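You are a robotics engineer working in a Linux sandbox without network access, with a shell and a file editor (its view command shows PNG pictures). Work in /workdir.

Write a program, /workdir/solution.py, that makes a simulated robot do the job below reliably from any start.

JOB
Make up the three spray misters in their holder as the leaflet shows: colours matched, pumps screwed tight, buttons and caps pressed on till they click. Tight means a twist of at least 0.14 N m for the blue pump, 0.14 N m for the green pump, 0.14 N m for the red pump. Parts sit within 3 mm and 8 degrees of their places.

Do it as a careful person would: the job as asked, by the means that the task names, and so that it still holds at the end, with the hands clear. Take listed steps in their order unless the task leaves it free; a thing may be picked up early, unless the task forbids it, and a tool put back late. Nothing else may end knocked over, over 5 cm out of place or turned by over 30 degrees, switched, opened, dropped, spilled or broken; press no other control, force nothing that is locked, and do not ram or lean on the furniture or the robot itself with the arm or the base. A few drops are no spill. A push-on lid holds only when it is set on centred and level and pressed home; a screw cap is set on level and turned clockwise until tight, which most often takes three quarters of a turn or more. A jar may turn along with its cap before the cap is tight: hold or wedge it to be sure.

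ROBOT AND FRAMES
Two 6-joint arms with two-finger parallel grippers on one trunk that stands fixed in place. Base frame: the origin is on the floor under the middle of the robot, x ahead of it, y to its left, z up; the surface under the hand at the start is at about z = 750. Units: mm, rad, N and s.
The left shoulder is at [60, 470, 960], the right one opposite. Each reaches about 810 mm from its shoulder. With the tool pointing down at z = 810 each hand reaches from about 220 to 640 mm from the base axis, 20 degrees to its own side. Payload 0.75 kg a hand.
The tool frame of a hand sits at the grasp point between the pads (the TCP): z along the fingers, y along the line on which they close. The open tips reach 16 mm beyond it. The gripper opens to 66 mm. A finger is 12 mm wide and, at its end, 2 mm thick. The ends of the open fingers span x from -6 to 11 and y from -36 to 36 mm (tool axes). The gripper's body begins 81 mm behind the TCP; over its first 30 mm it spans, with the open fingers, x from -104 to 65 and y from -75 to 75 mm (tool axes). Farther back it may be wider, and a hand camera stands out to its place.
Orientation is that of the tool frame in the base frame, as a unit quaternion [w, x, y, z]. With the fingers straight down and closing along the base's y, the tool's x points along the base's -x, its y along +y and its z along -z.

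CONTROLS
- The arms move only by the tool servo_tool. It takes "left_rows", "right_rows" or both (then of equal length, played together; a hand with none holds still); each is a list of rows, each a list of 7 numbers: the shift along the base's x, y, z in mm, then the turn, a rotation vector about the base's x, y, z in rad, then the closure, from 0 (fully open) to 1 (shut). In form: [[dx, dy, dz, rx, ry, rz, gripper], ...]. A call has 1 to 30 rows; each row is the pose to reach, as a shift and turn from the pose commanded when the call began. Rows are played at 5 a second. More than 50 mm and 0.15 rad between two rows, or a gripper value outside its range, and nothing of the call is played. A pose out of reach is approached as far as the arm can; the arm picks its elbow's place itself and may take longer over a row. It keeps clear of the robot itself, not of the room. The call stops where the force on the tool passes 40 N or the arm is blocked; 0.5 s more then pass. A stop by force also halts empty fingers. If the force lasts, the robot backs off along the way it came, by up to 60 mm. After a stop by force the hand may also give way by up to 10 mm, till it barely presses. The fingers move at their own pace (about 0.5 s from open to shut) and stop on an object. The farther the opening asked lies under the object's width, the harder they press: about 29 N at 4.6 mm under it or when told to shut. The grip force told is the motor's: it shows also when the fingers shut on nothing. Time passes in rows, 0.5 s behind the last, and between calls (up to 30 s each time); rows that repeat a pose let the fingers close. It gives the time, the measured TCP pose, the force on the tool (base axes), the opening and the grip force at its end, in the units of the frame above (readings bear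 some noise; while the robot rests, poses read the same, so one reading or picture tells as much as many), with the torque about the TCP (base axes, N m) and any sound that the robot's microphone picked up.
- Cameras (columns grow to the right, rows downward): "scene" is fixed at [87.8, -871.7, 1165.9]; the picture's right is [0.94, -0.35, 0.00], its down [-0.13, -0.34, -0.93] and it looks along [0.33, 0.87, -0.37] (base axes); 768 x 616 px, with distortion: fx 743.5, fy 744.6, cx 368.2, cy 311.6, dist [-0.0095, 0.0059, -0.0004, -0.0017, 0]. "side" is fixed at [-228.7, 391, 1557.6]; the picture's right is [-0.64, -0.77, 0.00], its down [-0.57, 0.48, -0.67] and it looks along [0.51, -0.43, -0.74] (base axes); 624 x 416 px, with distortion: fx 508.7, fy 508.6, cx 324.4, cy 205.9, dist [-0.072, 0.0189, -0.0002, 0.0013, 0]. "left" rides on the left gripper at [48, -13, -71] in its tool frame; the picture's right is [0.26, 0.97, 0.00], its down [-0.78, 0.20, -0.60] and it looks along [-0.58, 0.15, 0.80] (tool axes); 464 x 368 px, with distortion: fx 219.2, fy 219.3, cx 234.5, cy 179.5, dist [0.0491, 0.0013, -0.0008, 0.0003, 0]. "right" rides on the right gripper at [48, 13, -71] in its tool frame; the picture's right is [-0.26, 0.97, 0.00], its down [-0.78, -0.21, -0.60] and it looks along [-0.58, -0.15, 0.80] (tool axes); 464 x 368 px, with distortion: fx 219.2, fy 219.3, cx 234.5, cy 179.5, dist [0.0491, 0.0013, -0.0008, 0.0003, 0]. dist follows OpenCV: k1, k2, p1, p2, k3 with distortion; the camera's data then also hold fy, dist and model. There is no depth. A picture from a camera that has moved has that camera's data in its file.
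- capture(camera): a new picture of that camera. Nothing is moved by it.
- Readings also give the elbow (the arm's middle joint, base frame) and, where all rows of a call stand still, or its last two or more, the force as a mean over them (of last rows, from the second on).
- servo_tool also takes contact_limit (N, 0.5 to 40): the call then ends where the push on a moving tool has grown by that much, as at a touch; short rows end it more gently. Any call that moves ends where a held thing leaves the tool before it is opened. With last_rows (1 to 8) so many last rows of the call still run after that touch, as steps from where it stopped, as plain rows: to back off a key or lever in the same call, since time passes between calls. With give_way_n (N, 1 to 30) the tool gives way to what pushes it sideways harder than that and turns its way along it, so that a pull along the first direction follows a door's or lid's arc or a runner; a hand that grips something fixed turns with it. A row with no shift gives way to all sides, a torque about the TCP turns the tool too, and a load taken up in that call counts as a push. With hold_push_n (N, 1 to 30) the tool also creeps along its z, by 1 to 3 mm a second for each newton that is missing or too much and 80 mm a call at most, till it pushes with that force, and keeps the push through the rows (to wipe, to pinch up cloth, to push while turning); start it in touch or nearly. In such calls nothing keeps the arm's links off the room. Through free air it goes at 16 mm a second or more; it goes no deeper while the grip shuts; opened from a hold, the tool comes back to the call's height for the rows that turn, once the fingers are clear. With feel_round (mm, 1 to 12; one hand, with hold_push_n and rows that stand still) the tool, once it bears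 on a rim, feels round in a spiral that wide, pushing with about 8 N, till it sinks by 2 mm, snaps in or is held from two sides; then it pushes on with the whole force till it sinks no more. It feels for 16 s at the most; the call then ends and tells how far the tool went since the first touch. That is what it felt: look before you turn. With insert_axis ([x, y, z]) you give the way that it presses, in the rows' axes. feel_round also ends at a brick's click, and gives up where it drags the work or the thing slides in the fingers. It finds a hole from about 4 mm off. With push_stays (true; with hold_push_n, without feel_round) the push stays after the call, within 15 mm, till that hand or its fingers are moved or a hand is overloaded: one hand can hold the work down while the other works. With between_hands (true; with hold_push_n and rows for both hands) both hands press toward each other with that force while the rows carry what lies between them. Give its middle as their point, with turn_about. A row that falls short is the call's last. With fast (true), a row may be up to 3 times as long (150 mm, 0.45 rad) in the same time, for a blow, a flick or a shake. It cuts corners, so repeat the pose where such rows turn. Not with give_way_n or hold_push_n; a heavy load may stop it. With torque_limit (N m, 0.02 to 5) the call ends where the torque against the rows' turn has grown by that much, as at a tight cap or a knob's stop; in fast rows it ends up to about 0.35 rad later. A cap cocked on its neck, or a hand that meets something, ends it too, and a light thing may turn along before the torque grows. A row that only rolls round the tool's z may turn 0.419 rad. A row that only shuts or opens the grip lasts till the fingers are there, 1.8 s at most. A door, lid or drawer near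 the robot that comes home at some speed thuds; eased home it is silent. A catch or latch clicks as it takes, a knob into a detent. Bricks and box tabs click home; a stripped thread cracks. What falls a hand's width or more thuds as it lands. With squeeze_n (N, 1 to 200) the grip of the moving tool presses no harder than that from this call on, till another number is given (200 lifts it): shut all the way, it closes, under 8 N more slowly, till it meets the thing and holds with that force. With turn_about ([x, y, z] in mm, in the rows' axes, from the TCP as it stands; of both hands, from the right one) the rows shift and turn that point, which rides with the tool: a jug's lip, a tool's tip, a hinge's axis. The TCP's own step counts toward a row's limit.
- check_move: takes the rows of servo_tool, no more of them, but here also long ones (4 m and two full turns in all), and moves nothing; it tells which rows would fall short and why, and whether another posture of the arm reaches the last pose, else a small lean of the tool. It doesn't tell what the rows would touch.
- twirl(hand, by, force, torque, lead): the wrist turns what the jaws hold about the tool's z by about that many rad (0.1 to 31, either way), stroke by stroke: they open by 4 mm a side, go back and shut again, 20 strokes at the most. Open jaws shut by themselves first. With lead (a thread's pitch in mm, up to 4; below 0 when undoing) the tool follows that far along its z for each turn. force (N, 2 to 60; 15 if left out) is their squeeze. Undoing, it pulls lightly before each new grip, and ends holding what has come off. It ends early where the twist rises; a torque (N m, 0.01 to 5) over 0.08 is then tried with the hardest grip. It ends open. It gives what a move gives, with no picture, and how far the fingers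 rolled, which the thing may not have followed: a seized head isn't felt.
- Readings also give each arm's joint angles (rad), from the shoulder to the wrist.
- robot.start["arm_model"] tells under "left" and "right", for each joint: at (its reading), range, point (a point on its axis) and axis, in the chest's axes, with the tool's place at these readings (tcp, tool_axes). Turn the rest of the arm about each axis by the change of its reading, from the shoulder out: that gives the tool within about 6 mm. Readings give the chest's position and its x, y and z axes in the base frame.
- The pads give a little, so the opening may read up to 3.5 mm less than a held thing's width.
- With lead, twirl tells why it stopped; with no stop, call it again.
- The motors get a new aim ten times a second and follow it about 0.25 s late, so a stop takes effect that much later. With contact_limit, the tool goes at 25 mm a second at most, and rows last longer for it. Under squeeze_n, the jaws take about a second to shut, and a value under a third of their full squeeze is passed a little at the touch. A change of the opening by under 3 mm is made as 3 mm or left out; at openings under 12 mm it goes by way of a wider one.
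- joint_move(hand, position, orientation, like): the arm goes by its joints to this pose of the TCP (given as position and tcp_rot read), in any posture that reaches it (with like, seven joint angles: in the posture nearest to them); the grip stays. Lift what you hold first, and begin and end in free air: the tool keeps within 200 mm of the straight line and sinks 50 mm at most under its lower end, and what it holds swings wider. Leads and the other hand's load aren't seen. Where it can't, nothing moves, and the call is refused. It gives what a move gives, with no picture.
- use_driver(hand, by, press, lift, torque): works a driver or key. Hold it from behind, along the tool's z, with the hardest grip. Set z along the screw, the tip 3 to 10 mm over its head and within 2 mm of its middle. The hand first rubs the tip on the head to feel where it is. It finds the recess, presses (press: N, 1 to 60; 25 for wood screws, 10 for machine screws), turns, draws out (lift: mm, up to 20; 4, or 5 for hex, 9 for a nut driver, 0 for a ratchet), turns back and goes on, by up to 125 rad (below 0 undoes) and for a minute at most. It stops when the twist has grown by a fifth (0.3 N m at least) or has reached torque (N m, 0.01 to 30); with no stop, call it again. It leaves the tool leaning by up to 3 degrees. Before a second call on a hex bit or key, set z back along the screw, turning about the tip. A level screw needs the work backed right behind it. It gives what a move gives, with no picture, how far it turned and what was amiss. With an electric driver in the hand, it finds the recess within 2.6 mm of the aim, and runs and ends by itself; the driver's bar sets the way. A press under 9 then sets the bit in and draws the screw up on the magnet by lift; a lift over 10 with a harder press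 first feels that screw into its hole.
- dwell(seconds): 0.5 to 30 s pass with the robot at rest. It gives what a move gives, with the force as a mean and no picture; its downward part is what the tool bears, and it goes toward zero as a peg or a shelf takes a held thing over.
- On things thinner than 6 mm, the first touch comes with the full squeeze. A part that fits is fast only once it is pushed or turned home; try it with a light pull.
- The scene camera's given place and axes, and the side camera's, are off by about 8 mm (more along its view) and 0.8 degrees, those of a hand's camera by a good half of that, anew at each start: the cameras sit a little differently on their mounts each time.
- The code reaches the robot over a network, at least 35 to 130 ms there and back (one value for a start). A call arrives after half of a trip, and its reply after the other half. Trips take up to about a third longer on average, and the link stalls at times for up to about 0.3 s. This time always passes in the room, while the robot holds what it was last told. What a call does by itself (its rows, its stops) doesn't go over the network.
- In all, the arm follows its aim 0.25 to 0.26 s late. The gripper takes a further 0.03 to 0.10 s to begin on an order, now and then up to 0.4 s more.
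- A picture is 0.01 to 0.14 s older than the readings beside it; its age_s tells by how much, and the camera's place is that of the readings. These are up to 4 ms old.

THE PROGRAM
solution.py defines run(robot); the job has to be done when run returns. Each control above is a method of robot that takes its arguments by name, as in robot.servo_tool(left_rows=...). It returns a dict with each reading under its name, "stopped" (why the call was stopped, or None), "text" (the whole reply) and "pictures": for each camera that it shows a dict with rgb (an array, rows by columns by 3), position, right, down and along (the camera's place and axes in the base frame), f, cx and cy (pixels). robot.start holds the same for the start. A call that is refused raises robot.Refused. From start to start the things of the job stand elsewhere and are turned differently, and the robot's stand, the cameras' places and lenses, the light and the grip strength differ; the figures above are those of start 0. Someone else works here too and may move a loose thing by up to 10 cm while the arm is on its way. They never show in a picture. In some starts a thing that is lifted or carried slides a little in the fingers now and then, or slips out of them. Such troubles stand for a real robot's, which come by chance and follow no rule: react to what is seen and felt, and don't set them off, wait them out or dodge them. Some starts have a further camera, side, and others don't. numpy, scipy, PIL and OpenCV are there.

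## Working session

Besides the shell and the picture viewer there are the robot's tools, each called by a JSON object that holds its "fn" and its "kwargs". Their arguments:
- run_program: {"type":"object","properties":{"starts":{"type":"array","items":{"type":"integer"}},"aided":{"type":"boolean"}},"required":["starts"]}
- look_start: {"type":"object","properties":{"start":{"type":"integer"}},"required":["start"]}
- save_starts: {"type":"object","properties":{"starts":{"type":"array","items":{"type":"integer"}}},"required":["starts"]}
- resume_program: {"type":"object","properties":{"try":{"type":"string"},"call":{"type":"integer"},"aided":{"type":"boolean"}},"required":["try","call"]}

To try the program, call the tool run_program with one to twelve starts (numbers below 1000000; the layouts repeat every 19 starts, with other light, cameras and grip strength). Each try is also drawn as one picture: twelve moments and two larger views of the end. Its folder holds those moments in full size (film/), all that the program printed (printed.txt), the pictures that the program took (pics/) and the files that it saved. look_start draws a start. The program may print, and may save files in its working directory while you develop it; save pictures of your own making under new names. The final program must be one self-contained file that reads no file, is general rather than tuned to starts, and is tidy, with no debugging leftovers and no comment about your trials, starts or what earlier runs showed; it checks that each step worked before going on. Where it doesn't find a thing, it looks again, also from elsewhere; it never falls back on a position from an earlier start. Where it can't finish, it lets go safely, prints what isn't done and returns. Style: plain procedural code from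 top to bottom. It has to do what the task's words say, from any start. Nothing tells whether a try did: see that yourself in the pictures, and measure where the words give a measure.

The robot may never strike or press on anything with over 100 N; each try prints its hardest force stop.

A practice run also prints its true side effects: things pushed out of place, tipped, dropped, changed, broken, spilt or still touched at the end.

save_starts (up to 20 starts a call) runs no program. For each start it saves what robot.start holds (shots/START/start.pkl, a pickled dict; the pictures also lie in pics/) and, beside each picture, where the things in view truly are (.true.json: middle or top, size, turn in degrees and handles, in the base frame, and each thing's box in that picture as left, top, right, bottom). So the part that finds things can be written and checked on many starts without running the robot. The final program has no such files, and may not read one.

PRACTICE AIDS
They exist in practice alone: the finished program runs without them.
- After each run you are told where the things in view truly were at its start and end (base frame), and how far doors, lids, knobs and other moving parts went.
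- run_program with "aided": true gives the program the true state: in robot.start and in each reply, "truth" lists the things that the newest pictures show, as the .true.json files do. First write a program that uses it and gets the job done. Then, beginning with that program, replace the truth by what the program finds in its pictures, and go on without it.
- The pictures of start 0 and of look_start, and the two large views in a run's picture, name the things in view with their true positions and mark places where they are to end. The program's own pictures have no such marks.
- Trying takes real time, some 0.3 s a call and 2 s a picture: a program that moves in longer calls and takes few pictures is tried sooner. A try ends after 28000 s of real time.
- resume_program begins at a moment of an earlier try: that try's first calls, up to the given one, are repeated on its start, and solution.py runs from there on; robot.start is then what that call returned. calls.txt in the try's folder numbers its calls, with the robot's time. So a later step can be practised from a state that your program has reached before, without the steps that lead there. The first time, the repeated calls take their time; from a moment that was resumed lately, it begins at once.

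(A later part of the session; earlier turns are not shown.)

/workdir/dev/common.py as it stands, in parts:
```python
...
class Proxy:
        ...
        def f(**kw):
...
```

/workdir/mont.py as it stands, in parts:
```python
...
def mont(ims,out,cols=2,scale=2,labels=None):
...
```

{"fn": "run_program", "kwargs": {"starts": [103,98,108,107,113,110,109,104,102,101,111,100], "aided": true}}

```text
start 103: the program ran to its end; ended at 2511 s after 1927 calls; force stops 1, the hardest at 40 N; side effects: none; picture: runs/038_start103/film.png
truly, at the start (base frame, mm): bottle holder middle [489.0, 45.0, 767.0], turned -8.0 degrees; blue bottle middle [549.0, 298.0, 814.0], turned -80.0 degrees; blue neck ring middle [446.0, 370.0, 758.0], turned -88.0 degrees; dip tube middle [585.0, -195.0, 818.0], turned -86.0 degrees; green bottle middle [543.0, 450.0, 814.0], turned -94.0 degrees; green neck ring middle [449.0, 300.0, 758.0], turned -88.0 degrees; dip tube middle [589.0, -255.0, 818.0], turned -86.0 degrees; red bottle middle [546.0, 374.0, 814.0], turned -85.0 degrees; red neck ring middle [444.0, 440.0, 758.0], turned -88.0 degrees; dip tube middle [594.0, -315.0, 818.0], turned -86.0 degrees; blue pump middle [529.0, -190.0, 772.0], turned -86.0 degrees; spray button middle [481.0, -193.0, 761.0], turned -86.0 degrees; dust cap middle [439.0, -218.0, 769.0], turned -86.0 degrees; green pump middle [539.0, -329.0, 772.0], turned -86.0 degrees; spray button middle [486.0, -253.0, 761.0], turned -86.0 degrees; dust cap middle [443.0, -278.0, 769.0], turned -86.0 degrees
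truly, at the end (base frame, mm): bottle holder middle [477.0, 42.0, 767.0], turned -15.0 degrees; blue bottle middle [382.0, 73.0, 822.0], turned -15.0 degrees; blue neck ring middle [383.0, 73.0, 860.0], turned -50.0 degrees; dip tube middle [383.0, 73.0, 827.0], turned 17.0 degrees; green bottle middle [478.0, 48.0, 822.0], turned -16.0 degrees; green neck ring middle [478.0, 48.0, 860.0], turned -58.0 degrees; dip tube middle [478.0, 47.0, 827.0], turned 10.0 degrees; red bottle middle [574.0, 23.0, 822.0], turned -15.0 degrees; red neck ring middle [573.0, 23.0, 860.0], turned -82.0 degrees; dip tube middle [574.0, 23.0, 827.0], turned 5.0 degrees; blue pump middle [382.0, 73.0, 886.0], turned 19.0 degrees; spray button middle [382.0, 73.0, 905.0], turned 13.0 degrees; dust cap middle [382.0, 73.0, 902.0], turned 17.0 degrees; green pump middle [478.0, 48.0, 886.0], turned 38.0 degrees; spray button middle [478.0, 48.0, 905.0], turned 36.0 degrees; dust cap middle [478.0, 48.0, 902.0], turned 23.0 degrees
The three misters are made up.
calls 1927 real 3980

start 98: the program ran to its end; ended at 2118 s after 1823 calls; force stops 0; side effects: none; picture: runs/038_start98/film.png
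truly, at the start (base frame, mm): bottle holder middle [486.0, -103.0, 767.0], turned 35.0 degrees; blue bottle middle [567.0, 187.0, 814.0], turned -77.0 degrees; blue neck ring middle [461.0, 255.0, 758.0], turned -85.0 degrees; dip tube middle [603.0, -323.0, 818.0], turned -94.0 degrees; green bottle middle [555.0, 338.0, 814.0], turned -91.0 degrees; green neck ring middle [467.0, 185.0, 758.0], turned -85.0 degrees; dip tube middle [599.0, -382.0, 818.0], turned -94.0 degrees; red bottle middle [561.0, 263.0, 814.0], turned -82.0 degrees; red neck ring middle [455.0, 324.0, 758.0], turned -85.0 degrees; dip tube middle [595.0, -442.0, 818.0], turned -94.0 degrees; blue pump middle [549.0, -309.0, 772.0], turned -94.0 degrees; spray button middle [501.0, -305.0, 761.0], turned -94.0 degrees; dust cap middle [456.0, -324.0, 769.0], turned -94.0 degrees; green pump middle [539.0, -448.0, 772.0], turned -94.0 degrees; spray button middle [497.0, -365.0, 761.0], turned -94.0 degrees; dust cap middle [451.0, -384.0, 769.0], turned -94.0 degrees
truly, at the end (base frame, mm): bottle holder middle [468.0, -100.0, 767.0], turned 44.0 degrees; blue bottle middle [394.0, -167.0, 822.0], turned -136.0 degrees; blue neck ring middle [394.0, -166.0, 860.0], turned -156.0 degrees; dip tube middle [535.0, -27.0, 827.0], turned -98.0 degrees; green bottle middle [464.0, -97.0, 822.0], turned -136.0 degrees; green neck ring middle [464.0, -97.0, 860.0], turned -145.0 degrees; dip tube middle [464.0, -96.0, 827.0], turned -171.0 degrees; red bottle middle [536.0, -27.0, 822.0], turned -136.0 degrees; red neck ring middle [535.0, -27.0, 860.0], turned -156.0 degrees; dip tube middle [394.0, -167.0, 827.0], turned -109.0 degrees; blue pump middle [394.0, -167.0, 886.0], turned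 -89.0 degrees; spray button middle [536.0, -27.0, 905.0], turned -100.0 degrees; dust cap middle [536.0, -27.0, 902.0], turned -103.0 degrees; green pump middle [464.0, -97.0, 886.0], turned -91.0 degrees; spray button middle [464.0, -97.0, 905.0], turned -87.0 degrees; dust cap middle [464.0, -97.0, 902.0], turned -90.0 degrees
The three misters are made up.
calls 1823 real 3521

start 108: the program ran to its end; ended at 2178 s after 1777 calls; force stops 0; side effects: none; picture: runs/038_start108/film.png
truly, at the start (base frame, mm): bottle holder middle [474.0, 96.0, 767.0], turned -105.0 degrees; blue bottle middle [533.0, 335.0, 814.0], turned -82.0 degrees; blue neck ring middle [434.0, 412.0, 758.0], turned -90.0 degrees; dip tube middle [525.0, -174.0, 818.0], turned -88.0 degrees; green bottle middle [534.0, 487.0, 814.0], turned -96.0 degrees; green neck ring middle [433.0, 342.0, 758.0], turned -90.0 degrees; dip tube middle [527.0, -234.0, 818.0], turned -88.0 degrees; red bottle middle [534.0, 411.0, 814.0], turned -87.0 degrees; red neck ring middle [434.0, 482.0, 758.0], turned -90.0 degrees; dip tube middle [529.0, -294.0, 818.0], turned -88.0 degrees; blue pump middle [469.0, -166.0, 772.0], turned -88.0 degrees; spray button middle [421.0, -168.0, 761.0], turned -88.0 degrees; dust cap middle [378.0, -191.0, 769.0], turned -88.0 degrees; green pump middle [474.0, -306.0, 772.0], turned -88.0 degrees; spray button middle [423.0, -228.0, 761.0], turned -88.0 degrees; dust cap middle [380.0, -251.0, 769.0], turned -88.0 degrees
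truly, at the end (base frame, mm): bottle holder middle [332.0, -18.0, 767.0], turned -119.0 degrees; blue bottle middle [385.0, 67.0, 822.0], turned -119.0 degrees; blue neck ring middle [385.0, 67.0, 860.0], turned -137.0 degrees; dip tube middle [385.0, 67.0, 827.0], turned -73.0 degrees; green bottle middle [336.0, -21.0, 822.0], turned -120.0 degrees; green neck ring middle [336.0, -21.0, 860.0], turned -129.0 degrees; dip tube middle [336.0, -21.0, 827.0], turned -55.0 degrees; red bottle middle [288.0, -108.0, 822.0], turned -119.0 degrees; red neck ring middle [287.0, -108.0, 860.0], turned -162.0 degrees; dip tube middle [288.0, -108.0, 827.0], turned -47.0 degrees; blue pump middle [385.0, 67.0, 886.0], turned -8.0 degrees; spray button middle [288.0, -108.0, 905.0], turned -73.0 degrees; dust cap middle [385.0, 67.0, 902.0], turned -89.0 degrees; green pump middle [336.0, -21.0, 886.0], turned -44.0 degrees; spray button middle [385.0, 67.0, 905.0], turned -79.0 degrees; dust cap middle [336.0, -21.0, 902.0], turned -73.0 degrees
blue pump: it is not where it was
red button: it is not where it was
red cap: it does not go onto its seat
red cap: it is not to be found
red cap: it is not to be found
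red cap: it is not to be found
red cap: it is not to be found
red cap: it is not to be found
red cap: it is not to be found
gave up at the red cap
Not done: red cap
calls 1777 real 3916

start 107: the program ran to its end; ended at 1806 s after 1527 calls; force stops 0; side effects: none; picture: runs/038_start107/film.png
truly, at the start (base frame, mm): bottle holder middle [457.0, -7.0, 767.0], turned 72.0 degrees; blue bottle middle [522.0, 227.0, 814.0], turned -80.0 degrees; blue neck ring middle [419.0, 299.0, 758.0], turned -88.0 degrees; dip tube middle [543.0, -276.0, 818.0], turned -97.0 degrees; green bottle middle [516.0, 379.0, 814.0], turned -94.0 degrees; green neck ring middle [421.0, 229.0, 758.0], turned -88.0 degrees; dip tube middle [536.0, -336.0, 818.0], turned -97.0 degrees; red bottle middle [519.0, 303.0, 814.0], turned -85.0 degrees; red neck ring middle [416.0, 369.0, 758.0], turned -88.0 degrees; dip tube middle [529.0, -396.0, 818.0], turned -97.0 degrees; blue pump middle [490.0, -260.0, 772.0], turned -97.0 degrees; spray button middle [442.0, -255.0, 761.0], turned -97.0 degrees; dust cap middle [396.0, -271.0, 769.0], turned -97.0 degrees; green pump middle [473.0, -399.0, 772.0], turned -97.0 degrees; spray button middle [435.0, -314.0, 761.0], turned -97.0 degrees; dust cap middle [389.0, -331.0, 769.0], turned -97.0 degrees
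truly, at the end (base frame, mm): bottle holder middle [477.0, -26.0, 767.0], turned 85.0 degrees; blue bottle middle [463.0, -125.0, 822.0], turned -95.0 degrees; blue neck ring middle [463.0, -124.0, 860.0], turned -126.0 degrees; dip tube middle [479.0, 72.0, 827.0], turned -63.0 degrees; green bottle middle [471.0, -26.0, 822.0], turned -95.0 degrees; green neck ring middle [470.0, -26.0, 860.0], turned -109.0 degrees; dip tube middle [470.0, -27.0, 827.0], turned -44.0 degrees; red bottle middle [479.0, 73.0, 822.0], turned -95.0 degrees; red neck ring middle [479.0, 73.0, 860.0], turned -117.0 degrees; dip tube middle [463.0, -125.0, 827.0], turned -55.0 degrees; blue pump middle [463.0, -125.0, 886.0], turned -27.0 degrees; spray button middle [479.0, 73.0, 905.0], turned -58.0 degrees; dust cap middle [463.0, -125.0, 902.0], turned -59.0 degrees; green pump middle [471.0, -26.0, 886.0], turned -16.0 degrees; spray button middle [471.0, -26.0, 905.0], turned -59.0 degrees; dust cap middle [479.0, 73.0, 902.0], turned -53.0 degrees
The three misters are made up.
calls 1527 real 3272

start 113: the program ran to its end; ended at 1478 s after 1203 calls; force stops 0; side effects: none; picture: runs/038_start113/film.png
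truly, at the start (base frame, mm): bottle holder middle [360.0, 7.0, 767.0], turned -127.0 degrees; blue bottle middle [416.0, 263.0, 814.0], turned -84.0 degrees; blue neck ring middle [319.0, 341.0, 758.0], turned -92.0 degrees; dip tube middle [438.0, -241.0, 818.0], turned -91.0 degrees; green bottle middle [421.0, 415.0, 814.0], turned -98.0 degrees; green neck ring middle [317.0, 271.0, 758.0], turned -92.0 degrees; dip tube middle [437.0, -301.0, 818.0], turned -91.0 degrees; red bottle middle [419.0, 339.0, 814.0], turned -89.0 degrees; red neck ring middle [321.0, 411.0, 758.0], turned -92.0 degrees; dip tube middle [436.0, -361.0, 818.0], turned -91.0 degrees; blue pump middle [383.0, -230.0, 772.0], turned -91.0 degrees; spray button middle [335.0, -229.0, 761.0], turned -91.0 degrees; dust cap middle [290.0, -251.0, 769.0], turned -91.0 degrees; green pump middle [380.0, -370.0, 772.0], turned -91.0 degrees; spray button middle [334.0, -289.0, 761.0], turned -91.0 degrees; dust cap middle [289.0, -311.0, 769.0], turned -91.0 degrees
truly, at the end (base frame, mm): bottle holder middle [334.0, -9.0, 767.0], turned -125.0 degrees; blue bottle middle [396.0, 70.0, 822.0], turned -126.0 degrees; blue neck ring middle [395.0, 71.0, 860.0], turned -110.0 degrees; dip tube middle [282.0, -94.0, 827.0], turned -62.0 degrees; green bottle middle [338.0, -11.0, 822.0], turned -126.0 degrees; green neck ring middle [339.0, -12.0, 860.0], turned -116.0 degrees; dip tube middle [396.0, 71.0, 827.0], turned -53.0 degrees; red bottle middle [282.0, -93.0, 822.0], turned -126.0 degrees; red neck ring middle [282.0, -93.0, 860.0], turned -150.0 degrees; dip tube middle [339.0, -11.0, 827.0], turned -62.0 degrees; blue pump middle [396.0, 71.0, 886.0], turned -41.0 degrees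; spray button middle [338.0, -11.0, 905.0], turned -73.0 degrees; dust cap middle [282.0, -93.0, 902.0], turned -84.0 degrees; green pump middle [338.0, -11.0, 886.0], turned -43.0 degrees; spray button middle [282.0, -93.0, 905.0], turned -81.0 degrees; dust cap middle [396.0, 71.0, 902.0], turned -74.0 degrees
blue cap: the arm has fallen short
The three misters are made up.
calls 1203 real 2833

start 110: the program ran to its end; ended at 1534 s after 1318 calls; force stops 0; side effects: none; picture: runs/038_start110/film.png
truly, at the start (base frame, mm): bottle holder middle [407.0, 94.0, 767.0], turned 131.0 degrees; blue bottle middle [464.0, 316.0, 814.0], turned -80.0 degrees; blue neck ring middle [361.0, 388.0, 758.0], turned -88.0 degrees; dip tube middle [486.0, -174.0, 818.0], turned -89.0 degrees; green bottle middle [458.0, 468.0, 814.0], turned -94.0 degrees; green neck ring middle [364.0, 318.0, 758.0], turned -88.0 degrees; dip tube middle [488.0, -234.0, 818.0], turned -89.0 degrees; red bottle middle [461.0, 392.0, 814.0], turned -85.0 degrees; red neck ring middle [358.0, 458.0, 758.0], turned -88.0 degrees; dip tube middle [489.0, -294.0, 818.0], turned -89.0 degrees; blue pump middle [431.0, -166.0, 772.0], turned -89.0 degrees; spray button middle [383.0, -166.0, 761.0], turned -89.0 degrees; dust cap middle [340.0, -189.0, 769.0], turned -89.0 degrees; green pump middle [434.0, -306.0, 772.0], turned -89.0 degrees; spray button middle [384.0, -226.0, 761.0], turned -89.0 degrees; dust cap middle [341.0, -249.0, 769.0], turned -89.0 degrees
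truly, at the end (base frame, mm): bottle holder middle [387.0, 101.0, 767.0], turned 131.0 degrees; blue bottle middle [448.0, 22.0, 822.0], turned -49.0 degrees; blue neck ring middle [447.0, 22.0, 860.0], turned -130.0 degrees; dip tube middle [317.0, 171.0, 827.0], turned -66.0 degrees; green bottle middle [382.0, 97.0, 822.0], turned 131.0 degrees; green neck ring middle [382.0, 97.0, 860.0], turned -138.0 degrees; dip tube middle [382.0, 97.0, 827.0], turned -45.0 degrees; red bottle middle [317.0, 171.0, 822.0], turned -49.0 degrees; red neck ring middle [317.0, 170.0, 860.0], turned -144.0 degrees; dip tube middle [448.0, 23.0, 827.0], turned -67.0 degrees; blue pump middle [448.0, 22.0, 886.0], turned -32.0 degrees; spray button middle [317.0, 171.0, 905.0], turned -68.0 degrees; dust cap middle [317.0, 171.0, 902.0], turned -70.0 degrees; green pump middle [382.0, 97.0, 886.0], turned -34.0 degrees; spray button middle [382.0, 97.0, 905.0], turned -76.0 degrees; dust cap middle [382.0, 97.0, 902.0], turned -25.0 degrees
The three misters are made up.
calls 1318 real 2776

start 109: the program ran to its end; ended at 2193 s after 1907 calls; force stops 0; side effects: none; picture: runs/038_start109/film.png
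truly, at the start (base frame, mm): bottle holder middle [409.0, -101.0, 767.0], turned -101.0 degrees; blue bottle middle [446.0, 120.0, 814.0], turned -82.0 degrees; blue neck ring middle [347.0, 196.0, 758.0], turned -90.0 degrees; dip tube middle [472.0, -391.0, 818.0], turned -84.0 degrees; green bottle middle [447.0, 272.0, 814.0], turned -96.0 degrees; green neck ring middle [346.0, 126.0, 758.0], turned -90.0 degrees; dip tube middle [478.0, -450.0, 818.0], turned -84.0 degrees; red bottle middle [447.0, 196.0, 814.0], turned -87.0 degrees; red neck ring middle [347.0, 266.0, 758.0], turned -90.0 degrees; dip tube middle [485.0, -510.0, 818.0], turned -84.0 degrees; blue pump middle [416.0, -387.0, 772.0], turned -84.0 degrees; spray button middle [368.0, -392.0, 761.0], turned -84.0 degrees; dust cap middle [327.0, -419.0, 769.0], turned -84.0 degrees; green pump middle [431.0, -526.0, 772.0], turned -84.0 degrees; spray button middle [375.0, -452.0, 761.0], turned -84.0 degrees; dust cap middle [334.0, -478.0, 769.0], turned -84.0 degrees
truly, at the end (base frame, mm): bottle holder middle [404.0, -127.0, 767.0], turned -95.0 degrees; blue bottle middle [418.0, -28.0, 822.0], turned -96.0 degrees; blue neck ring middle [418.0, -28.0, 860.0], turned -110.0 degrees; dip tube middle [418.0, -28.0, 827.0], turned -41.0 degrees; green bottle middle [409.0, -127.0, 822.0], turned -97.0 degrees; green neck ring middle [409.0, -127.0, 860.0], turned -99.0 degrees; dip tube middle [409.0, -128.0, 827.0], turned -45.0 degrees; red bottle middle [400.0, -227.0, 822.0], turned -97.0 degrees; red neck ring middle [400.0, -227.0, 860.0], turned -135.0 degrees; dip tube middle [399.0, -228.0, 827.0], turned -38.0 degrees; blue pump middle [418.0, -28.0, 886.0], turned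 -35.0 degrees; spray button middle [418.0, -28.0, 905.0], turned -45.0 degrees; dust cap middle [418.0, -28.0, 902.0], turned -37.0 degrees; green pump middle [409.0, -127.0, 886.0], turned -47.0 degrees; spray button middle [409.0, -127.0, 905.0], turned -49.0 degrees; dust cap middle [409.0, -127.0, 902.0], turned -31.0 degrees
red bottle: it does not go onto its seat
red bottle: it does not go onto its seat
red bottle: it does not go onto its seat
red bottle: it is not where it was
green bottle: it has left the fingers
The three misters are made up.
calls 1907 real 3799

start 104: the program ran to its end; ended at 1427 s after 1224 calls; force stops 0; side effects: none; picture: runs/038_start104/film.png
truly, at the start (base frame, mm): bottle holder middle [343.0, -5.0, 767.0], turned -131.0 degrees; blue bottle middle [420.0, 267.0, 814.0], turned -80.0 degrees; blue neck ring middle [317.0, 339.0, 758.0], turned -88.0 degrees; dip tube middle [426.0, -232.0, 818.0], turned -87.0 degrees; green bottle middle [414.0, 419.0, 814.0], turned -94.0 degrees; green neck ring middle [320.0, 269.0, 758.0], turned -88.0 degrees; dip tube middle [429.0, -291.0, 818.0], turned -87.0 degrees; red bottle middle [417.0, 343.0, 814.0], turned -85.0 degrees; red neck ring middle [314.0, 409.0, 758.0], turned -88.0 degrees; dip tube middle [432.0, -351.0, 818.0], turned -87.0 degrees; blue pump middle [370.0, -224.0, 772.0], turned -87.0 degrees; spray button middle [322.0, -227.0, 761.0], turned -87.0 degrees; dust cap middle [280.0, -251.0, 769.0], turned -87.0 degrees; green pump middle [378.0, -364.0, 772.0], turned -87.0 degrees; spray button middle [325.0, -287.0, 761.0], turned -87.0 degrees; dust cap middle [283.0, -311.0, 769.0], turned -87.0 degrees
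truly, at the end (base frame, mm): bottle holder middle [327.0, -14.0, 767.0], turned -130.0 degrees; blue bottle middle [395.0, 60.0, 822.0], turned -130.0 degrees; blue neck ring middle [394.0, 60.0, 860.0], turned -96.0 degrees; dip tube middle [394.0, 60.0, 827.0], turned -84.0 degrees; green bottle middle [331.0, -17.0, 822.0], turned -131.0 degrees; green neck ring middle [330.0, -17.0, 860.0], turned -112.0 degrees; dip tube middle [330.0, -17.0, 827.0], turned -44.0 degrees; red bottle middle [267.0, -95.0, 822.0], turned -131.0 degrees; red neck ring middle [267.0, -95.0, 860.0], turned -147.0 degrees; dip tube middle [267.0, -95.0, 827.0], turned -55.0 degrees; blue pump middle [395.0, 60.0, 886.0], turned -31.0 degrees; spray button middle [331.0, -17.0, 905.0], turned -70.0 degrees; dust cap middle [267.0, -95.0, 902.0], turned -72.0 degrees; green pump middle [331.0, -17.0, 886.0], turned -40.0 degrees; spray button middle [267.0, -95.0, 905.0], turned -57.0 degrees; dust cap middle [395.0, 60.0, 902.0], turned -74.0 degrees
blue cap: the arm has fallen short
The three misters are made up.
calls 1224 real 2762

start 102: the program ran to its end; ended at 1876 s after 1581 calls; force stops 0; side effects: none; picture: runs/038_start102/film.png
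truly, at the start (base frame, mm): bottle holder middle [454.0, -107.0, 767.0], turned -84.0 degrees; blue bottle middle [524.0, 126.0, 814.0], turned -84.0 degrees; blue neck ring middle [427.0, 206.0, 758.0], turned -92.0 degrees; dip tube middle [532.0, -390.0, 818.0], turned -93.0 degrees; green bottle middle [530.0, 278.0, 814.0], turned -98.0 degrees; green neck ring middle [424.0, 136.0, 758.0], turned -92.0 degrees; dip tube middle [529.0, -450.0, 818.0], turned -93.0 degrees; red bottle middle [527.0, 202.0, 814.0], turned -89.0 degrees; red neck ring middle [430.0, 276.0, 758.0], turned -92.0 degrees; dip tube middle [525.0, -510.0, 818.0], turned -93.0 degrees; blue pump middle [478.0, -377.0, 772.0], turned -93.0 degrees; spray button middle [430.0, -374.0, 761.0], turned -93.0 degrees; dust cap middle [385.0, -393.0, 769.0], turned -93.0 degrees; green pump middle [470.0, -517.0, 772.0], turned -93.0 degrees; spray button middle [427.0, -434.0, 761.0], turned -93.0 degrees; dust cap middle [381.0, -453.0, 769.0], turned -93.0 degrees
truly, at the end (base frame, mm): bottle holder middle [437.0, -103.0, 767.0], turned -86.0 degrees; blue bottle middle [434.0, -4.0, 822.0], turned -86.0 degrees; blue neck ring middle [433.0, -4.0, 860.0], turned -131.0 degrees; dip tube middle [433.0, -4.0, 827.0], turned -68.0 degrees; green bottle middle [441.0, -103.0, 822.0], turned 94.0 degrees; green neck ring middle [442.0, -102.0, 860.0], turned -146.0 degrees; dip tube middle [441.0, -103.0, 827.0], turned -78.0 degrees; red bottle middle [449.0, -202.0, 822.0], turned 92.0 degrees; red neck ring middle [450.0, -202.0, 860.0], turned -161.0 degrees; dip tube middle [450.0, -202.0, 827.0], turned -77.0 degrees; blue pump middle [434.0, -4.0, 886.0], turned -40.0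 degrees; spray button middle [434.0, -4.0, 905.0], turned -65.0 degrees; dust cap middle [434.0, -4.0, 902.0], turned -60.0 degrees; green pump middle [441.0, -103.0, 886.0], turned -62.0 degrees; spray button middle [441.0, -103.0, 905.0], turned -60.0 degrees; dust cap middle [441.0, -103.0, 902.0], turned -70.0 degrees
green bottle: the arm has fallen short
green bottle: its seat is out of reach with this grip
The three misters are made up.
calls 1581 real 3136

start 101: the program ran to its end; ended at 1775 s after 1388 calls; force stops 0; side effects: none; picture: runs/038_start101/film.png
truly, at the start (base frame, mm): bottle holder middle [396.0, -73.0, 767.0], turned -102.0 degrees; blue bottle middle [472.0, 176.0, 814.0], turned -85.0 degrees; blue neck ring middle [376.0, 257.0, 758.0], turned -93.0 degrees; dip tube middle [483.0, -372.0, 818.0], turned -95.0 degrees; green bottle middle [480.0, 328.0, 814.0], turned -99.0 degrees; green neck ring middle [373.0, 187.0, 758.0], turned -93.0 degrees; dip tube middle [477.0, -432.0, 818.0], turned -95.0 degrees; red bottle middle [476.0, 252.0, 814.0], turned -90.0 degrees; red neck ring middle [380.0, 327.0, 758.0], turned -93.0 degrees; dip tube middle [472.0, -491.0, 818.0], turned -95.0 degrees; blue pump middle [429.0, -357.0, 772.0], turned -95.0 degrees; spray button middle [381.0, -353.0, 761.0], turned -95.0 degrees; dust cap middle [335.0, -371.0, 769.0], turned -95.0 degrees; green pump middle [416.0, -496.0, 772.0], turned -95.0 degrees; spray button middle [376.0, -412.0, 761.0], turned -95.0 degrees; dust cap middle [330.0, -430.0, 769.0], turned -95.0 degrees
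truly, at the end (base frame, mm): bottle holder middle [385.0, -72.0, 767.0], turned -97.0 degrees; blue bottle middle [402.0, 26.0, 822.0], turned -97.0 degrees; blue neck ring middle [401.0, 26.0, 860.0], turned -124.0 degrees; dip tube middle [401.0, 26.0, 827.0], turned -52.0 degrees; green bottle middle [390.0, -73.0, 822.0], turned -98.0 degrees; green neck ring middle [390.0, -73.0, 860.0], turned -123.0 degrees; dip tube middle [389.0, -74.0, 827.0], turned -59.0 degrees; red bottle middle [378.0, -172.0, 822.0], turned -98.0 degrees; red neck ring middle [377.0, -173.0, 860.0], turned -163.0 degrees; dip tube middle [378.0, -172.0, 827.0], turned -53.0 degrees; blue pump middle [402.0, 26.0, 886.0], turned 33.0 degrees; spray button middle [402.0, 26.0, 905.0], turned -59.0 degrees; dust cap middle [402.0, 26.0, 902.0], turned -81.0 degrees; green pump middle [390.0, -73.0, 886.0], turned -59.0 degrees; spray button middle [390.0, -73.0, 905.0], turned -62.0 degrees; dust cap middle [390.0, -73.0, 902.0], turned -67.0 degrees
The three misters are made up.
calls 1388 real 2991

start 111: the program ran to its end; ended at 1863 s after 1524 calls; force stops 0; side effects: none; picture: runs/038_start111/film.png
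truly, at the start (base frame, mm): bottle holder middle [345.0, -39.0, 767.0], turned -142.0 degrees; blue bottle middle [399.0, 179.0, 814.0], turned -84.0 degrees; blue neck ring middle [302.0, 259.0, 758.0], turned -92.0 degrees; dip tube middle [424.0, -331.0, 818.0], turned -82.0 degrees; green bottle middle [405.0, 331.0, 814.0], turned -98.0 degrees; green neck ring middle [299.0, 189.0, 758.0], turned -92.0 degrees; dip tube middle [432.0, -390.0, 818.0], turned -82.0 degrees; red bottle middle [402.0, 255.0, 814.0], turned -89.0 degrees; red neck ring middle [305.0, 329.0, 758.0], turned -92.0 degrees; dip tube middle [440.0, -450.0, 818.0], turned -82.0 degrees; blue pump middle [368.0, -328.0, 772.0], turned -82.0 degrees; spray button middle [321.0, -334.0, 761.0], turned -82.0 degrees; dust cap middle [280.0, -362.0, 769.0], turned -82.0 degrees; green pump middle [387.0, -467.0, 772.0], turned -82.0 degrees; spray button middle [329.0, -394.0, 761.0], turned -82.0 degrees; dust cap middle [288.0, -421.0, 769.0], turned -82.0 degrees
truly, at the end (base frame, mm): bottle holder middle [341.0, -57.0, 767.0], turned -136.0 degrees; blue bottle middle [416.0, 9.0, 822.0], turned -136.0 degrees; blue neck ring middle [415.0, 8.0, 860.0], turned -136.0 degrees; dip tube middle [415.0, 9.0, 827.0], turned -42.0 degrees; green bottle middle [344.0, -60.0, 822.0], turned -136.0 degrees; green neck ring middle [344.0, -59.0, 860.0], turned -131.0 degrees; dip tube middle [344.0, -60.0, 827.0], turned -63.0 degrees; red bottle middle [273.0, -130.0, 822.0], turned -137.0 degrees; red neck ring middle [274.0, -130.0, 860.0], turned -153.0 degrees; dip tube middle [273.0, -130.0, 827.0], turned -53.0 degrees; blue pump middle [416.0, 9.0, 886.0], turned -47.0 degrees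; spray button middle [273.0, -130.0, 905.0], turned -77.0 degrees; dust cap middle [344.0, -60.0, 902.0], turned -67.0 degrees; green pump middle [344.0, -60.0, 886.0], turned -35.0 degrees; spray button middle [416.0, 9.0, 905.0], turned -58.0 degrees; dust cap middle [416.0, 9.0, 902.0], turned -61.0 degrees
holder: it has been moved
The three misters are made up.
calls 1524 real 3122

start 100: the program ran to its end; ended at 1505 s after 1287 calls; force stops 0; side effects: none; picture: runs/038_start100/film.png
truly, at the start (base frame, mm): bottle holder middle [336.0, -64.0, 767.0], turned -128.0 degrees; blue bottle middle [424.0, 176.0, 814.0], turned -84.0 degrees; blue neck ring middle [326.0, 255.0, 758.0], turned -92.0 degrees; dip tube middle [432.0, -377.0, 818.0], turned -87.0 degrees; green bottle middle [428.0, 328.0, 814.0], turned -98.0 degrees; green neck ring middle [324.0, 185.0, 758.0], turned -92.0 degrees; dip tube middle [435.0, -437.0, 818.0], turned -87.0 degrees; red bottle middle [426.0, 252.0, 814.0], turned -89.0 degrees; red neck ring middle [328.0, 325.0, 758.0], turned -92.0 degrees; dip tube middle [438.0, -497.0, 818.0], turned -87.0 degrees; blue pump middle [377.0, -370.0, 772.0], turned -87.0 degrees; spray button middle [329.0, -372.0, 761.0], turned -87.0 degrees; dust cap middle [286.0, -396.0, 769.0], turned -87.0 degrees; green pump middle [383.0, -510.0, 772.0], turned -87.0 degrees; spray button middle [332.0, -432.0, 761.0], turned -87.0 degrees; dust cap middle [289.0, -456.0, 769.0], turned -87.0 degrees
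truly, at the end (base frame, mm): bottle holder middle [307.0, -54.0, 767.0], turned -117.0 degrees; blue bottle middle [357.0, 33.0, 822.0], turned -118.0 degrees; blue neck ring middle [357.0, 32.0, 860.0], turned -107.0 degrees; dip tube middle [357.0, 33.0, 827.0], turned -41.0 degrees; green bottle middle [312.0, -56.0, 822.0], turned -119.0 degrees; green neck ring middle [313.0, -57.0, 860.0], turned -110.0 degrees; dip tube middle [312.0, -56.0, 827.0], turned -32.0 degrees; red bottle middle [266.0, -145.0, 822.0], turned -120.0 degrees; red neck ring middle [266.0, -144.0, 860.0], turned -134.0 degrees; dip tube middle [266.0, -145.0, 827.0], turned -28.0 degrees; blue pump middle [357.0, 33.0, 886.0], turned -41.0 degrees; spray button middle [266.0, -145.0, 905.0], turned -44.0 degrees; dust cap middle [357.0, 33.0, 902.0], turned -8.0 degrees; green pump middle [312.0, -56.0, 886.0], turned -31.0 degrees; spray button middle [312.0, -56.0, 905.0], turned -37.0 degrees; dust cap middle [266.0, -145.0, 902.0], turned -26.0 degrees
The three misters are made up.
calls 1287 real 2626
```

```bash
cd /workdir; sed -n '/CHECKPOINT cap0/,/not to be found/p' runs/038_start108/log.txt | grep -v " step " | cut -c1-200 | head -120; grep -n "TRUTH" runs/038_start108/log.txt | cut -c1-160
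```

```text
[1269] CHECKPOINT cap0
[1269] plan cap 0 right [25.7  0. ]
[1271] look r [ 378.8 -315.2  830.1] cap:0.79 
[1275] look r [ 382.7 -314.9  802.8] cap:0.76 
[1281] look r [ 384.3 -314.7  787.2] cap:0.63 
[1286] gap 22.2
[1287] look r [ 381.7 -315.   780.3] cap:1.00 gap 22.2 held p=[ 2.1 -0.3  7.3] ax=[-1.  0.]
[1289] look r [ 379.7 -315.8  805.2] cap:0.97 gap 22.2 held p=[ 2.1 -0.3  7.2] ax=[-1.1 -0. ]
[1291] look r [ 286.9 -106.5  958.6] cap:0.71 but:1.00 pumR:0.80 botR:1.00 hol:0.88 gap 22.2 held p=[ 2.1 -0.3  7.2] ax=[-1.1 -0. ]
[1294] look r [ 286.3 -106.5  946.5] cap:0.64 pumR:0.77 botR:1.00 rinR:0.86 hol:0.89 gap 22.2 held p=[ 2.1 -0.2  7.2] ax=[-1.2 -0. ]
[1297] PIVOT cap 0.47211895910780677 0.44820505058098525 [ -5.1   0.8   7.3   2.  -25.1   6.4]
[1297] look r [ 286.  -106.1  943.4] cap:0.33 pumR:0.71 botR:0.96 rinR:0.86 hol:0.89 gap 22.2 held p=[ 5.6  1.7 16.2] ax=[23.2  3.2]
[1297] LOWERED cap 21.3 [1.1 3.  2.6] [0. 0.] 4.0 4.9
[1302] PIVOT cap 0.5333333333333333 0.5402500788268141 [ 6.7  0.4  6.8 -0.1  7.7  2.1]
[1302] look r [ 285.8 -105.6  963.9] cap:0.63 but:1.00 pumR:0.75 hol:0.79 botR:0.96 gap 22.2 held p=[10.   1.1 18.8] ax=[13.4  1.8]
[1303] look r [ 285.7 -105.6  964. ] cap:0.59 pumR:0.69 hol:0.79 botR:0.96 gap 22.2 held p=[ 6.3  1.3 17.5] ax=[14.   3.6]
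[1312] look r [ 289.8 -102.   954.4] cap:0.40 pumR:0.93 botR:0.86 rinR:1.00 hol:0.77 gap 22.2 held p=[ 6.3  1.3 17.5] ax=[14.   3.6]
[1313] GATE cap 28.4 miss [ -1.9  -0.2 -29. ]
[1314] look r [ 289.8 -102.3  951.5] cap:0.63 pumR:0.86 botR:0.89 rinR:1.00 hol:0.78 gap 22.2 held p=[ 5.9  1.4 18.2] ax=[14.5  3.2]
[1321] look r [292.6 -98.4 935.1] cap:0.71 pumR:1.00 rinR:0.94 hol:0.67 gap 22.2 held p=[11.   2.6 24.7] ax=[12.8  4.1]
[1323] LOWERED cap 1.5 [-3.2 -6.5 -0.5] [0. 0.] -0.4 1.7
[1329] PRESSED -7.4 [1.5 2.5 1.8]
[1336] look r [293.8 -92.9 969.4] cap:0.71 hol:0.72 pumR:1.00 gap 22.2 held p=[10.9  3.4 27. ] ax=[13.1  3.5]
[1337] look r [293.8 -92.9 969.4] cap:0.71 hol:0.72 gap 22.2 held p=[10.9  3.6 27. ] ax=[13.2  3.4]
[1343] look r [294.8 -89.6 961.4] cap:0.71 pumR:1.00 hol:0.75 gap 22.2 held p=[15.   4.  26.7] ax=[12.   3.5]
[1349] GATE cap 27.7 miss [ -2.2  -0.7 -27.7]
[1350] PIVOT cap 0.2834821428571428 0.24760193060695912 [ -2.1   0.1  11.7   0.7 -10.6   1.5]
[1350] look r [298.  -84.5 956.7] cap:0.82 pumR:1.00 cap:0.78 gap 22.2 held p=[16.5  4.5 40. ] ax=[20.4  4.3]
[1353] look r [299.6 -82.4 948.4] cap:0.93 cap:0.80 gap 22.2 held p=[15.3  4.5 32.1] ax=[20.4  4.2]
[1360] LOWERED cap 2.0 [2.6 4.2 5.8] [0.9 0. ] 3.3 0.1
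[1369] PRESSED -8.4 [ 3.   5.9 14.3]
[1378] PIVOT cap 0.3333333333333333 0.550663395667073 [-3.6  0.5  0.   0.6 -1.7 -5.7]
[1378] look r [299.2 -82.8 973.8] cap:0.38 hol:0.72 cap:0.87 gap 21.8 held p=[12.4  4.5 32.3] ax=[22.3  2.6]
[1382] look r [299.4 -88.5 969.9] cap:0.18 hol:0.67 gap 21.8 held p=[12.4  4.5 32.3] ax=[22.3  2.6]
[1388] look r [299.  -87.8 963.6] cap:0.40 hol:0.71 gap 21.8 held p=[12.4  4.5 32.3] ax=[22.3  2.6]
[1390] GATE cap 27.8 miss [  0.2  -1.  -27.8]
[1391] PIVOT cap 0.5286343612334802 0.4746312702150056 [-1.   0.2 -0.7  0.2 -3.6  1.7]
[1391] look r [299.5 -88.4 959.8] cap:0.70 hol:0.68 gap 21.8 held p=[13.2  5.1 30.3] ax=[24.   3.9]
[1399] PIVOT cap 0.34013605442176864 0.2284891555520317 [ 2.2 -0.1 -4.5 -0.6  7.  -2. ]
[1399] look r [301.2 -87.  938.5] cap:0.36 gap 21.8 held p=[13.2  4.5 24.9] ax=[17.5  2.5]
[1406] LOWERED cap -0.3 [4.8 7.5 5.3] [-0.9  0. ] 3.0 0.6
[1417] PRESSED -7.5 [ 1.9  7.3 14.2]
[1426] look r [300.1 -90.8 967.7] cap:0.32 hol:0.68 gap 21.8 held p=[13.2  4.5 24.9] ax=[17.5  2.5]
[1429] look r [299.4 -88.  963.6] cap:0.23 hol:0.70 gap 21.8 held p=[13.2  4.5 24.9] ax=[17.5  2.5]
[1433] look r [298.4 -89.5 956.8] cap:0.27 hol:0.71 gap 21.8 held p=[13.2  4.5 24.9] ax=[17.5  2.5]
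[1436] GATE cap 27.3 miss [  0.3  -1.1 -27.3]
[1437] look r [298.3 -89.8 953.3] cap:0.55 cap:0.75 gap 21.8 held p=[13.2  4.5 24.9] ax=[17.5  2.5]
[1446] PIVOT cap 0.45454545454545453 0.6486189335789432 [ 1.2  0.  -2.1  0.1 -4.1  0.3]
[1446] look r [298.6 -89.5 938.2] cap:0.74 gap 21.8 held p=[15.8  4.7 22.9] ax=[22.   2.8]
[1453] LOWERED cap 1.8 [1.7 2.1 2.3] [0.  0.8] 0.9 1.5
[1462] PRESSED -8.0 [ 3.   7.3 13.9]
[1470] look r [300.  -87.6 963.1] cap:0.32 hol:0.69 gap 21.8 held p=[15.8  4.7 22.9] ax=[22.   2.8]
[1473] look r [301.9 -86.4 961.2] cap:0.27 hol:0.72 gap 21.8 held p=[15.8  4.7 22.9] ax=[22.   2.8]
[1477] look r [301.4 -87.5 952.7] cap:0.27 cap:0.74 gap 21.8 held p=[15.8  4.7 22.9] ax=[22.   2.8]
[1480] GATE cap 27.9 miss [  0.4  -1.  -27.9]
[1481] look r [301.4 -88.1 949.5] cap:0.09 cap:0.76 gap 21.8 held p=[15.8  4.7 22.9] ax=[22.   2.8]
[1490] look r [301.9 -87.8 934.1] cap:0.36 gap 21.8 held p=[15.8  4.7 22.9] ax=[22.   2.8]
[1495] LOWERED cap -0.2 [3.2 4.  0.9] [ 0.  -0.8] 1.3 0.7
[1503] PRESSED -7.7 [ 3.1  7.1 12.2]
[1511] look r [301.1 -86.2 964.6] cap:0.36 hol:0.69 gap 21.8 held p=[15.8  4.7 22.9] ax=[22.   2.8]
[1513] look r [ 402.8 -309.6  832.1] cap:0.27 gap 21.8 held p=[15.8  4.7 22.9] ax=[22.   2.8]
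[1523] look r [ 402.7 -312.1  829.2] cap:0.21 
[1523] SETBACK red cap it does not go onto its seat
[1527] look r [ 347.6 -329.9  968.5]  
[1529] look r [ 369.1 -351.5  963.8] hol:0.98 
[1531] look r [ 346.5 -300.   964.9]  
[1533] look r [ 392.6 -256.1  963.7] hol:0.88 
[1535] look r [ 419.8 -272.8  963.7] hol:1.00 
[1537] look r [ 389.7 -221.5  965. ]  
[1539] look r [ 472.2 -250.8  960.6]  
[1541] look r [ 496.8 -269.7  962.3]  
[1543] look r [ 468.9 -217.5  963.9]  
[1546] look l [ 300.9  127.5 1027. ] hol:0.96 cap:0.82 pumB:1.00 botB:0.97 
[1548] look l [ 303.5  364.9 1035.3]  
[1550] look l [ 443.7  418.6 1027.1]  
[1552] look l [ 447.9  194.7 1024.9] hol:0.89 cap:0.72 pumB:0.76 botB:0.93 
[1554] look l [ 383.8   37.  1028. ] hol:0.92 cap:0.74 cap:0.87 
[1557] look r [ 306.2 -130.2 1023. ] hol:0.86 but:1.00 pumR:0.74 botR:0.93 
[1559] look r [ 301.3 -366.1 1033.4]  
[1561] look r [ 443.7 -421.  1027.2]  
[1563] look r [ 447.8 -198.4 1026.2] hol:1.00 
[1565] look r [ 384.5  -39.5 1029.7] hol:0.88 cap:0.76 
[1565] SETBACK red cap it is not to be found
180:[213] TRUTH red bottle [ 287. -108.  841.] 1 -> [ 287. -108.  822.] 0
226:[259] TRUTH green bottle [335. -20. 842.] 2 -> [336. -20. 822.] 0
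269:[302] TRUTH blue bottle [385.  68. 845.] 0 -> [385.  68. 822.] 0
439:[472] TRUTH dip tube [ 525. -174.  818.] 0 -> [ 526. -176.  919.] 1
470:[500] TRUTH dip tube [386.  67. 942.] 1 -> [384.  67. 827.] 0
525:[560] TRUTH dip tube [336. -22. 939.] 1 -> [336. -21. 827.] 0
581:[623] TRUTH dip tube [ 286. -111.  939.] 0 -> [ 288. -107.  827.] 0
586:[625] TRUTH blue pump [ 467. -167.  772.] 0 -> [ 493. -184.  772.] 0
```

```bash
cd /workdir; sed -n '/^\[1291\] look/,/^\[1303\] look/p' runs/038_start108/log.txt | cut -c1-200; ls runs/038_start108/pics | wc -l; ls runs/038_start108/pics | sed -n '1,6p'; cat mont.py; grep -n "^129[0-9]\|^130[0-3]" runs/038_start108/calls.txt | cut -c1-120
```

```text
[1291] look r [ 286.9 -106.5  958.6] cap:0.71 but:1.00 pumR:0.80 botR:1.00 hol:0.88 gap 22.2 held p=[ 2.1 -0.3  7.2] ax=[-1.1 -0. ]
[1292]    step [  0.8   0.8 -45.2] drop 5.2 went 3.4 behind 1.0 F [1.6 0.7 2.4]
[1293]    step [ -2.    0.6 -41.8] drop 4.1 went 8.5 behind 0.0 F [2.1 2.8 1.6]
[1294] look r [ 286.3 -106.5  946.5] cap:0.64 pumR:0.77 botR:1.00 rinR:0.86 hol:0.89 gap 22.2 held p=[ 2.1 -0.2  7.2] ax=[-1.2 -0. ]
[1295]    step [  0.8   0.3 -33.1] drop 1.8 went 0.9 behind 0.6 F [1.5 1.9 1.4]
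[1296]    step [ -0.2   0.1 -32.2] drop 1.8 went 2.1 behind 0.1 F [1.1 3.  2.6]
[1297] PIVOT cap 0.47211895910780677 0.44820505058098525 [ -5.1   0.8   7.3   2.  -25.1   6.4]
[1297] look r [ 286.  -106.1  943.4] cap:0.33 pumR:0.71 botR:0.96 rinR:0.86 hol:0.89 gap 22.2 held p=[ 5.6  1.7 16.2] ax=[23.2  3.2]
[1297] LOWERED cap 21.3 [1.1 3.  2.6] [0. 0.] 4.0 4.9
[1302] PIVOT cap 0.5333333333333333 0.5402500788268141 [ 6.7  0.4  6.8 -0.1  7.7  2.1]
[1302] look r [ 285.8 -105.6  963.9] cap:0.63 but:1.00 pumR:0.75 hol:0.79 botR:0.96 gap 22.2 held p=[10.   1.1 18.8] ax=[13.4  1.8]
[1303] look r [ 285.7 -105.6  964. ] cap:0.59 pumR:0.69 hol:0.79 botR:0.96 gap 22.2 held p=[ 6.3  1.3 17.5] ax=[14.   3.6]
790
000_left.json
000_left.png
000_right.json
000_right.png
000_scene.json
000_scene.png
import sys,cv2,numpy as np
def mont(ims,out,cols=2,scale=2,labels=None):
    t=[]
    for k,i in enumerate(ims):
        if isinstance(i,str): i=cv2.imread(i)
        i=cv2.resize(i,None,fx=scale,fy=scale,interpolation=cv2.INTER_CUBIC if scale>1 else cv2.INTER_AREA)
        if labels: cv2.putText(i,str(labels[k]),(4,16),0,0.5,(0,255,255),1)
        t.append(i)
    h=max(i.shape[0] for i in t); w=max(i.shape[1] for i in t)
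    t=[np.pad(i,((0,h-i.shape[0]),(0,w-i.shape[1]),(0,0))) for i in t]
    while len(t)%cols:t.append(t[0]*0)
    cv2.imwrite(out,np.vstack([np.hstack(t[k:k+cols]) for k in range(0,len(t),cols)]))
if __name__=='__main__':
    mont(sys.argv[4:],sys.argv[1],int(sys.argv[2]),float(sys.argv[3]),[a.split('/')[-1] for a in sys.argv[4:]])
1290:1290 1533.0 s servo_tool
1291:1291 1533.1 s capture
1292:1292 1534.2 s servo_tool
1293:1293 1535.1 s servo_tool
1294:1294 1535.2 s capture
1295:1295 1536.4 s servo_tool
1296:1296 1537.4 s servo_tool
1297:1297 1537.4 s capture
1298:1298 1539.0 s servo_tool
1299:1299 1540.0 s servo_tool
1300:1300 1541.0 s servo_tool
1301:1301 1541.9 s servo_tool
1302:1302 1542.0 s capture
1303:1303 1542.3 s capture
```

```bash
cd /workdir; cat > dev/pics.py <<'E'
import sys,glob,cv2,numpy as np
sys.path.insert(0,'/workdir')
from mont import mont
d='runs/'+sys.argv[1]; caps=[int(l.split()[0]) for l in open(d+'/calls.txt') if 'capture' in l]
files=sorted(f for f in glob.glob(d+'/pics/*.png') if not f.split('/')[-1].startswith('000'))
files.sort(key=lambda f:int(f.split('/')[-1].split('_')[0]))
assert len(files)==len(caps),(len(files),len(caps))
x0,y0,x1,y1,s,cols=map(float,sys.argv[2].split(','))
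ims=[]
for n in sys.argv[3:]:
    im=cv2.imread(files[caps.index(int(n))])[int(y0):int(y1),int(x0):int(x1)]
    ims.append((255*(im/255)**.8).astype('uint8'))
mont(ims,'v/m.png',int(cols),s,sys.argv[3:])
E
python dev/pics.py 038_start108 150,100,330,280,2.2,4 1289 1291 1294 1297 1302 1303 1312 1314 1321 1336 1513 1523
```

```text
(no output)
```

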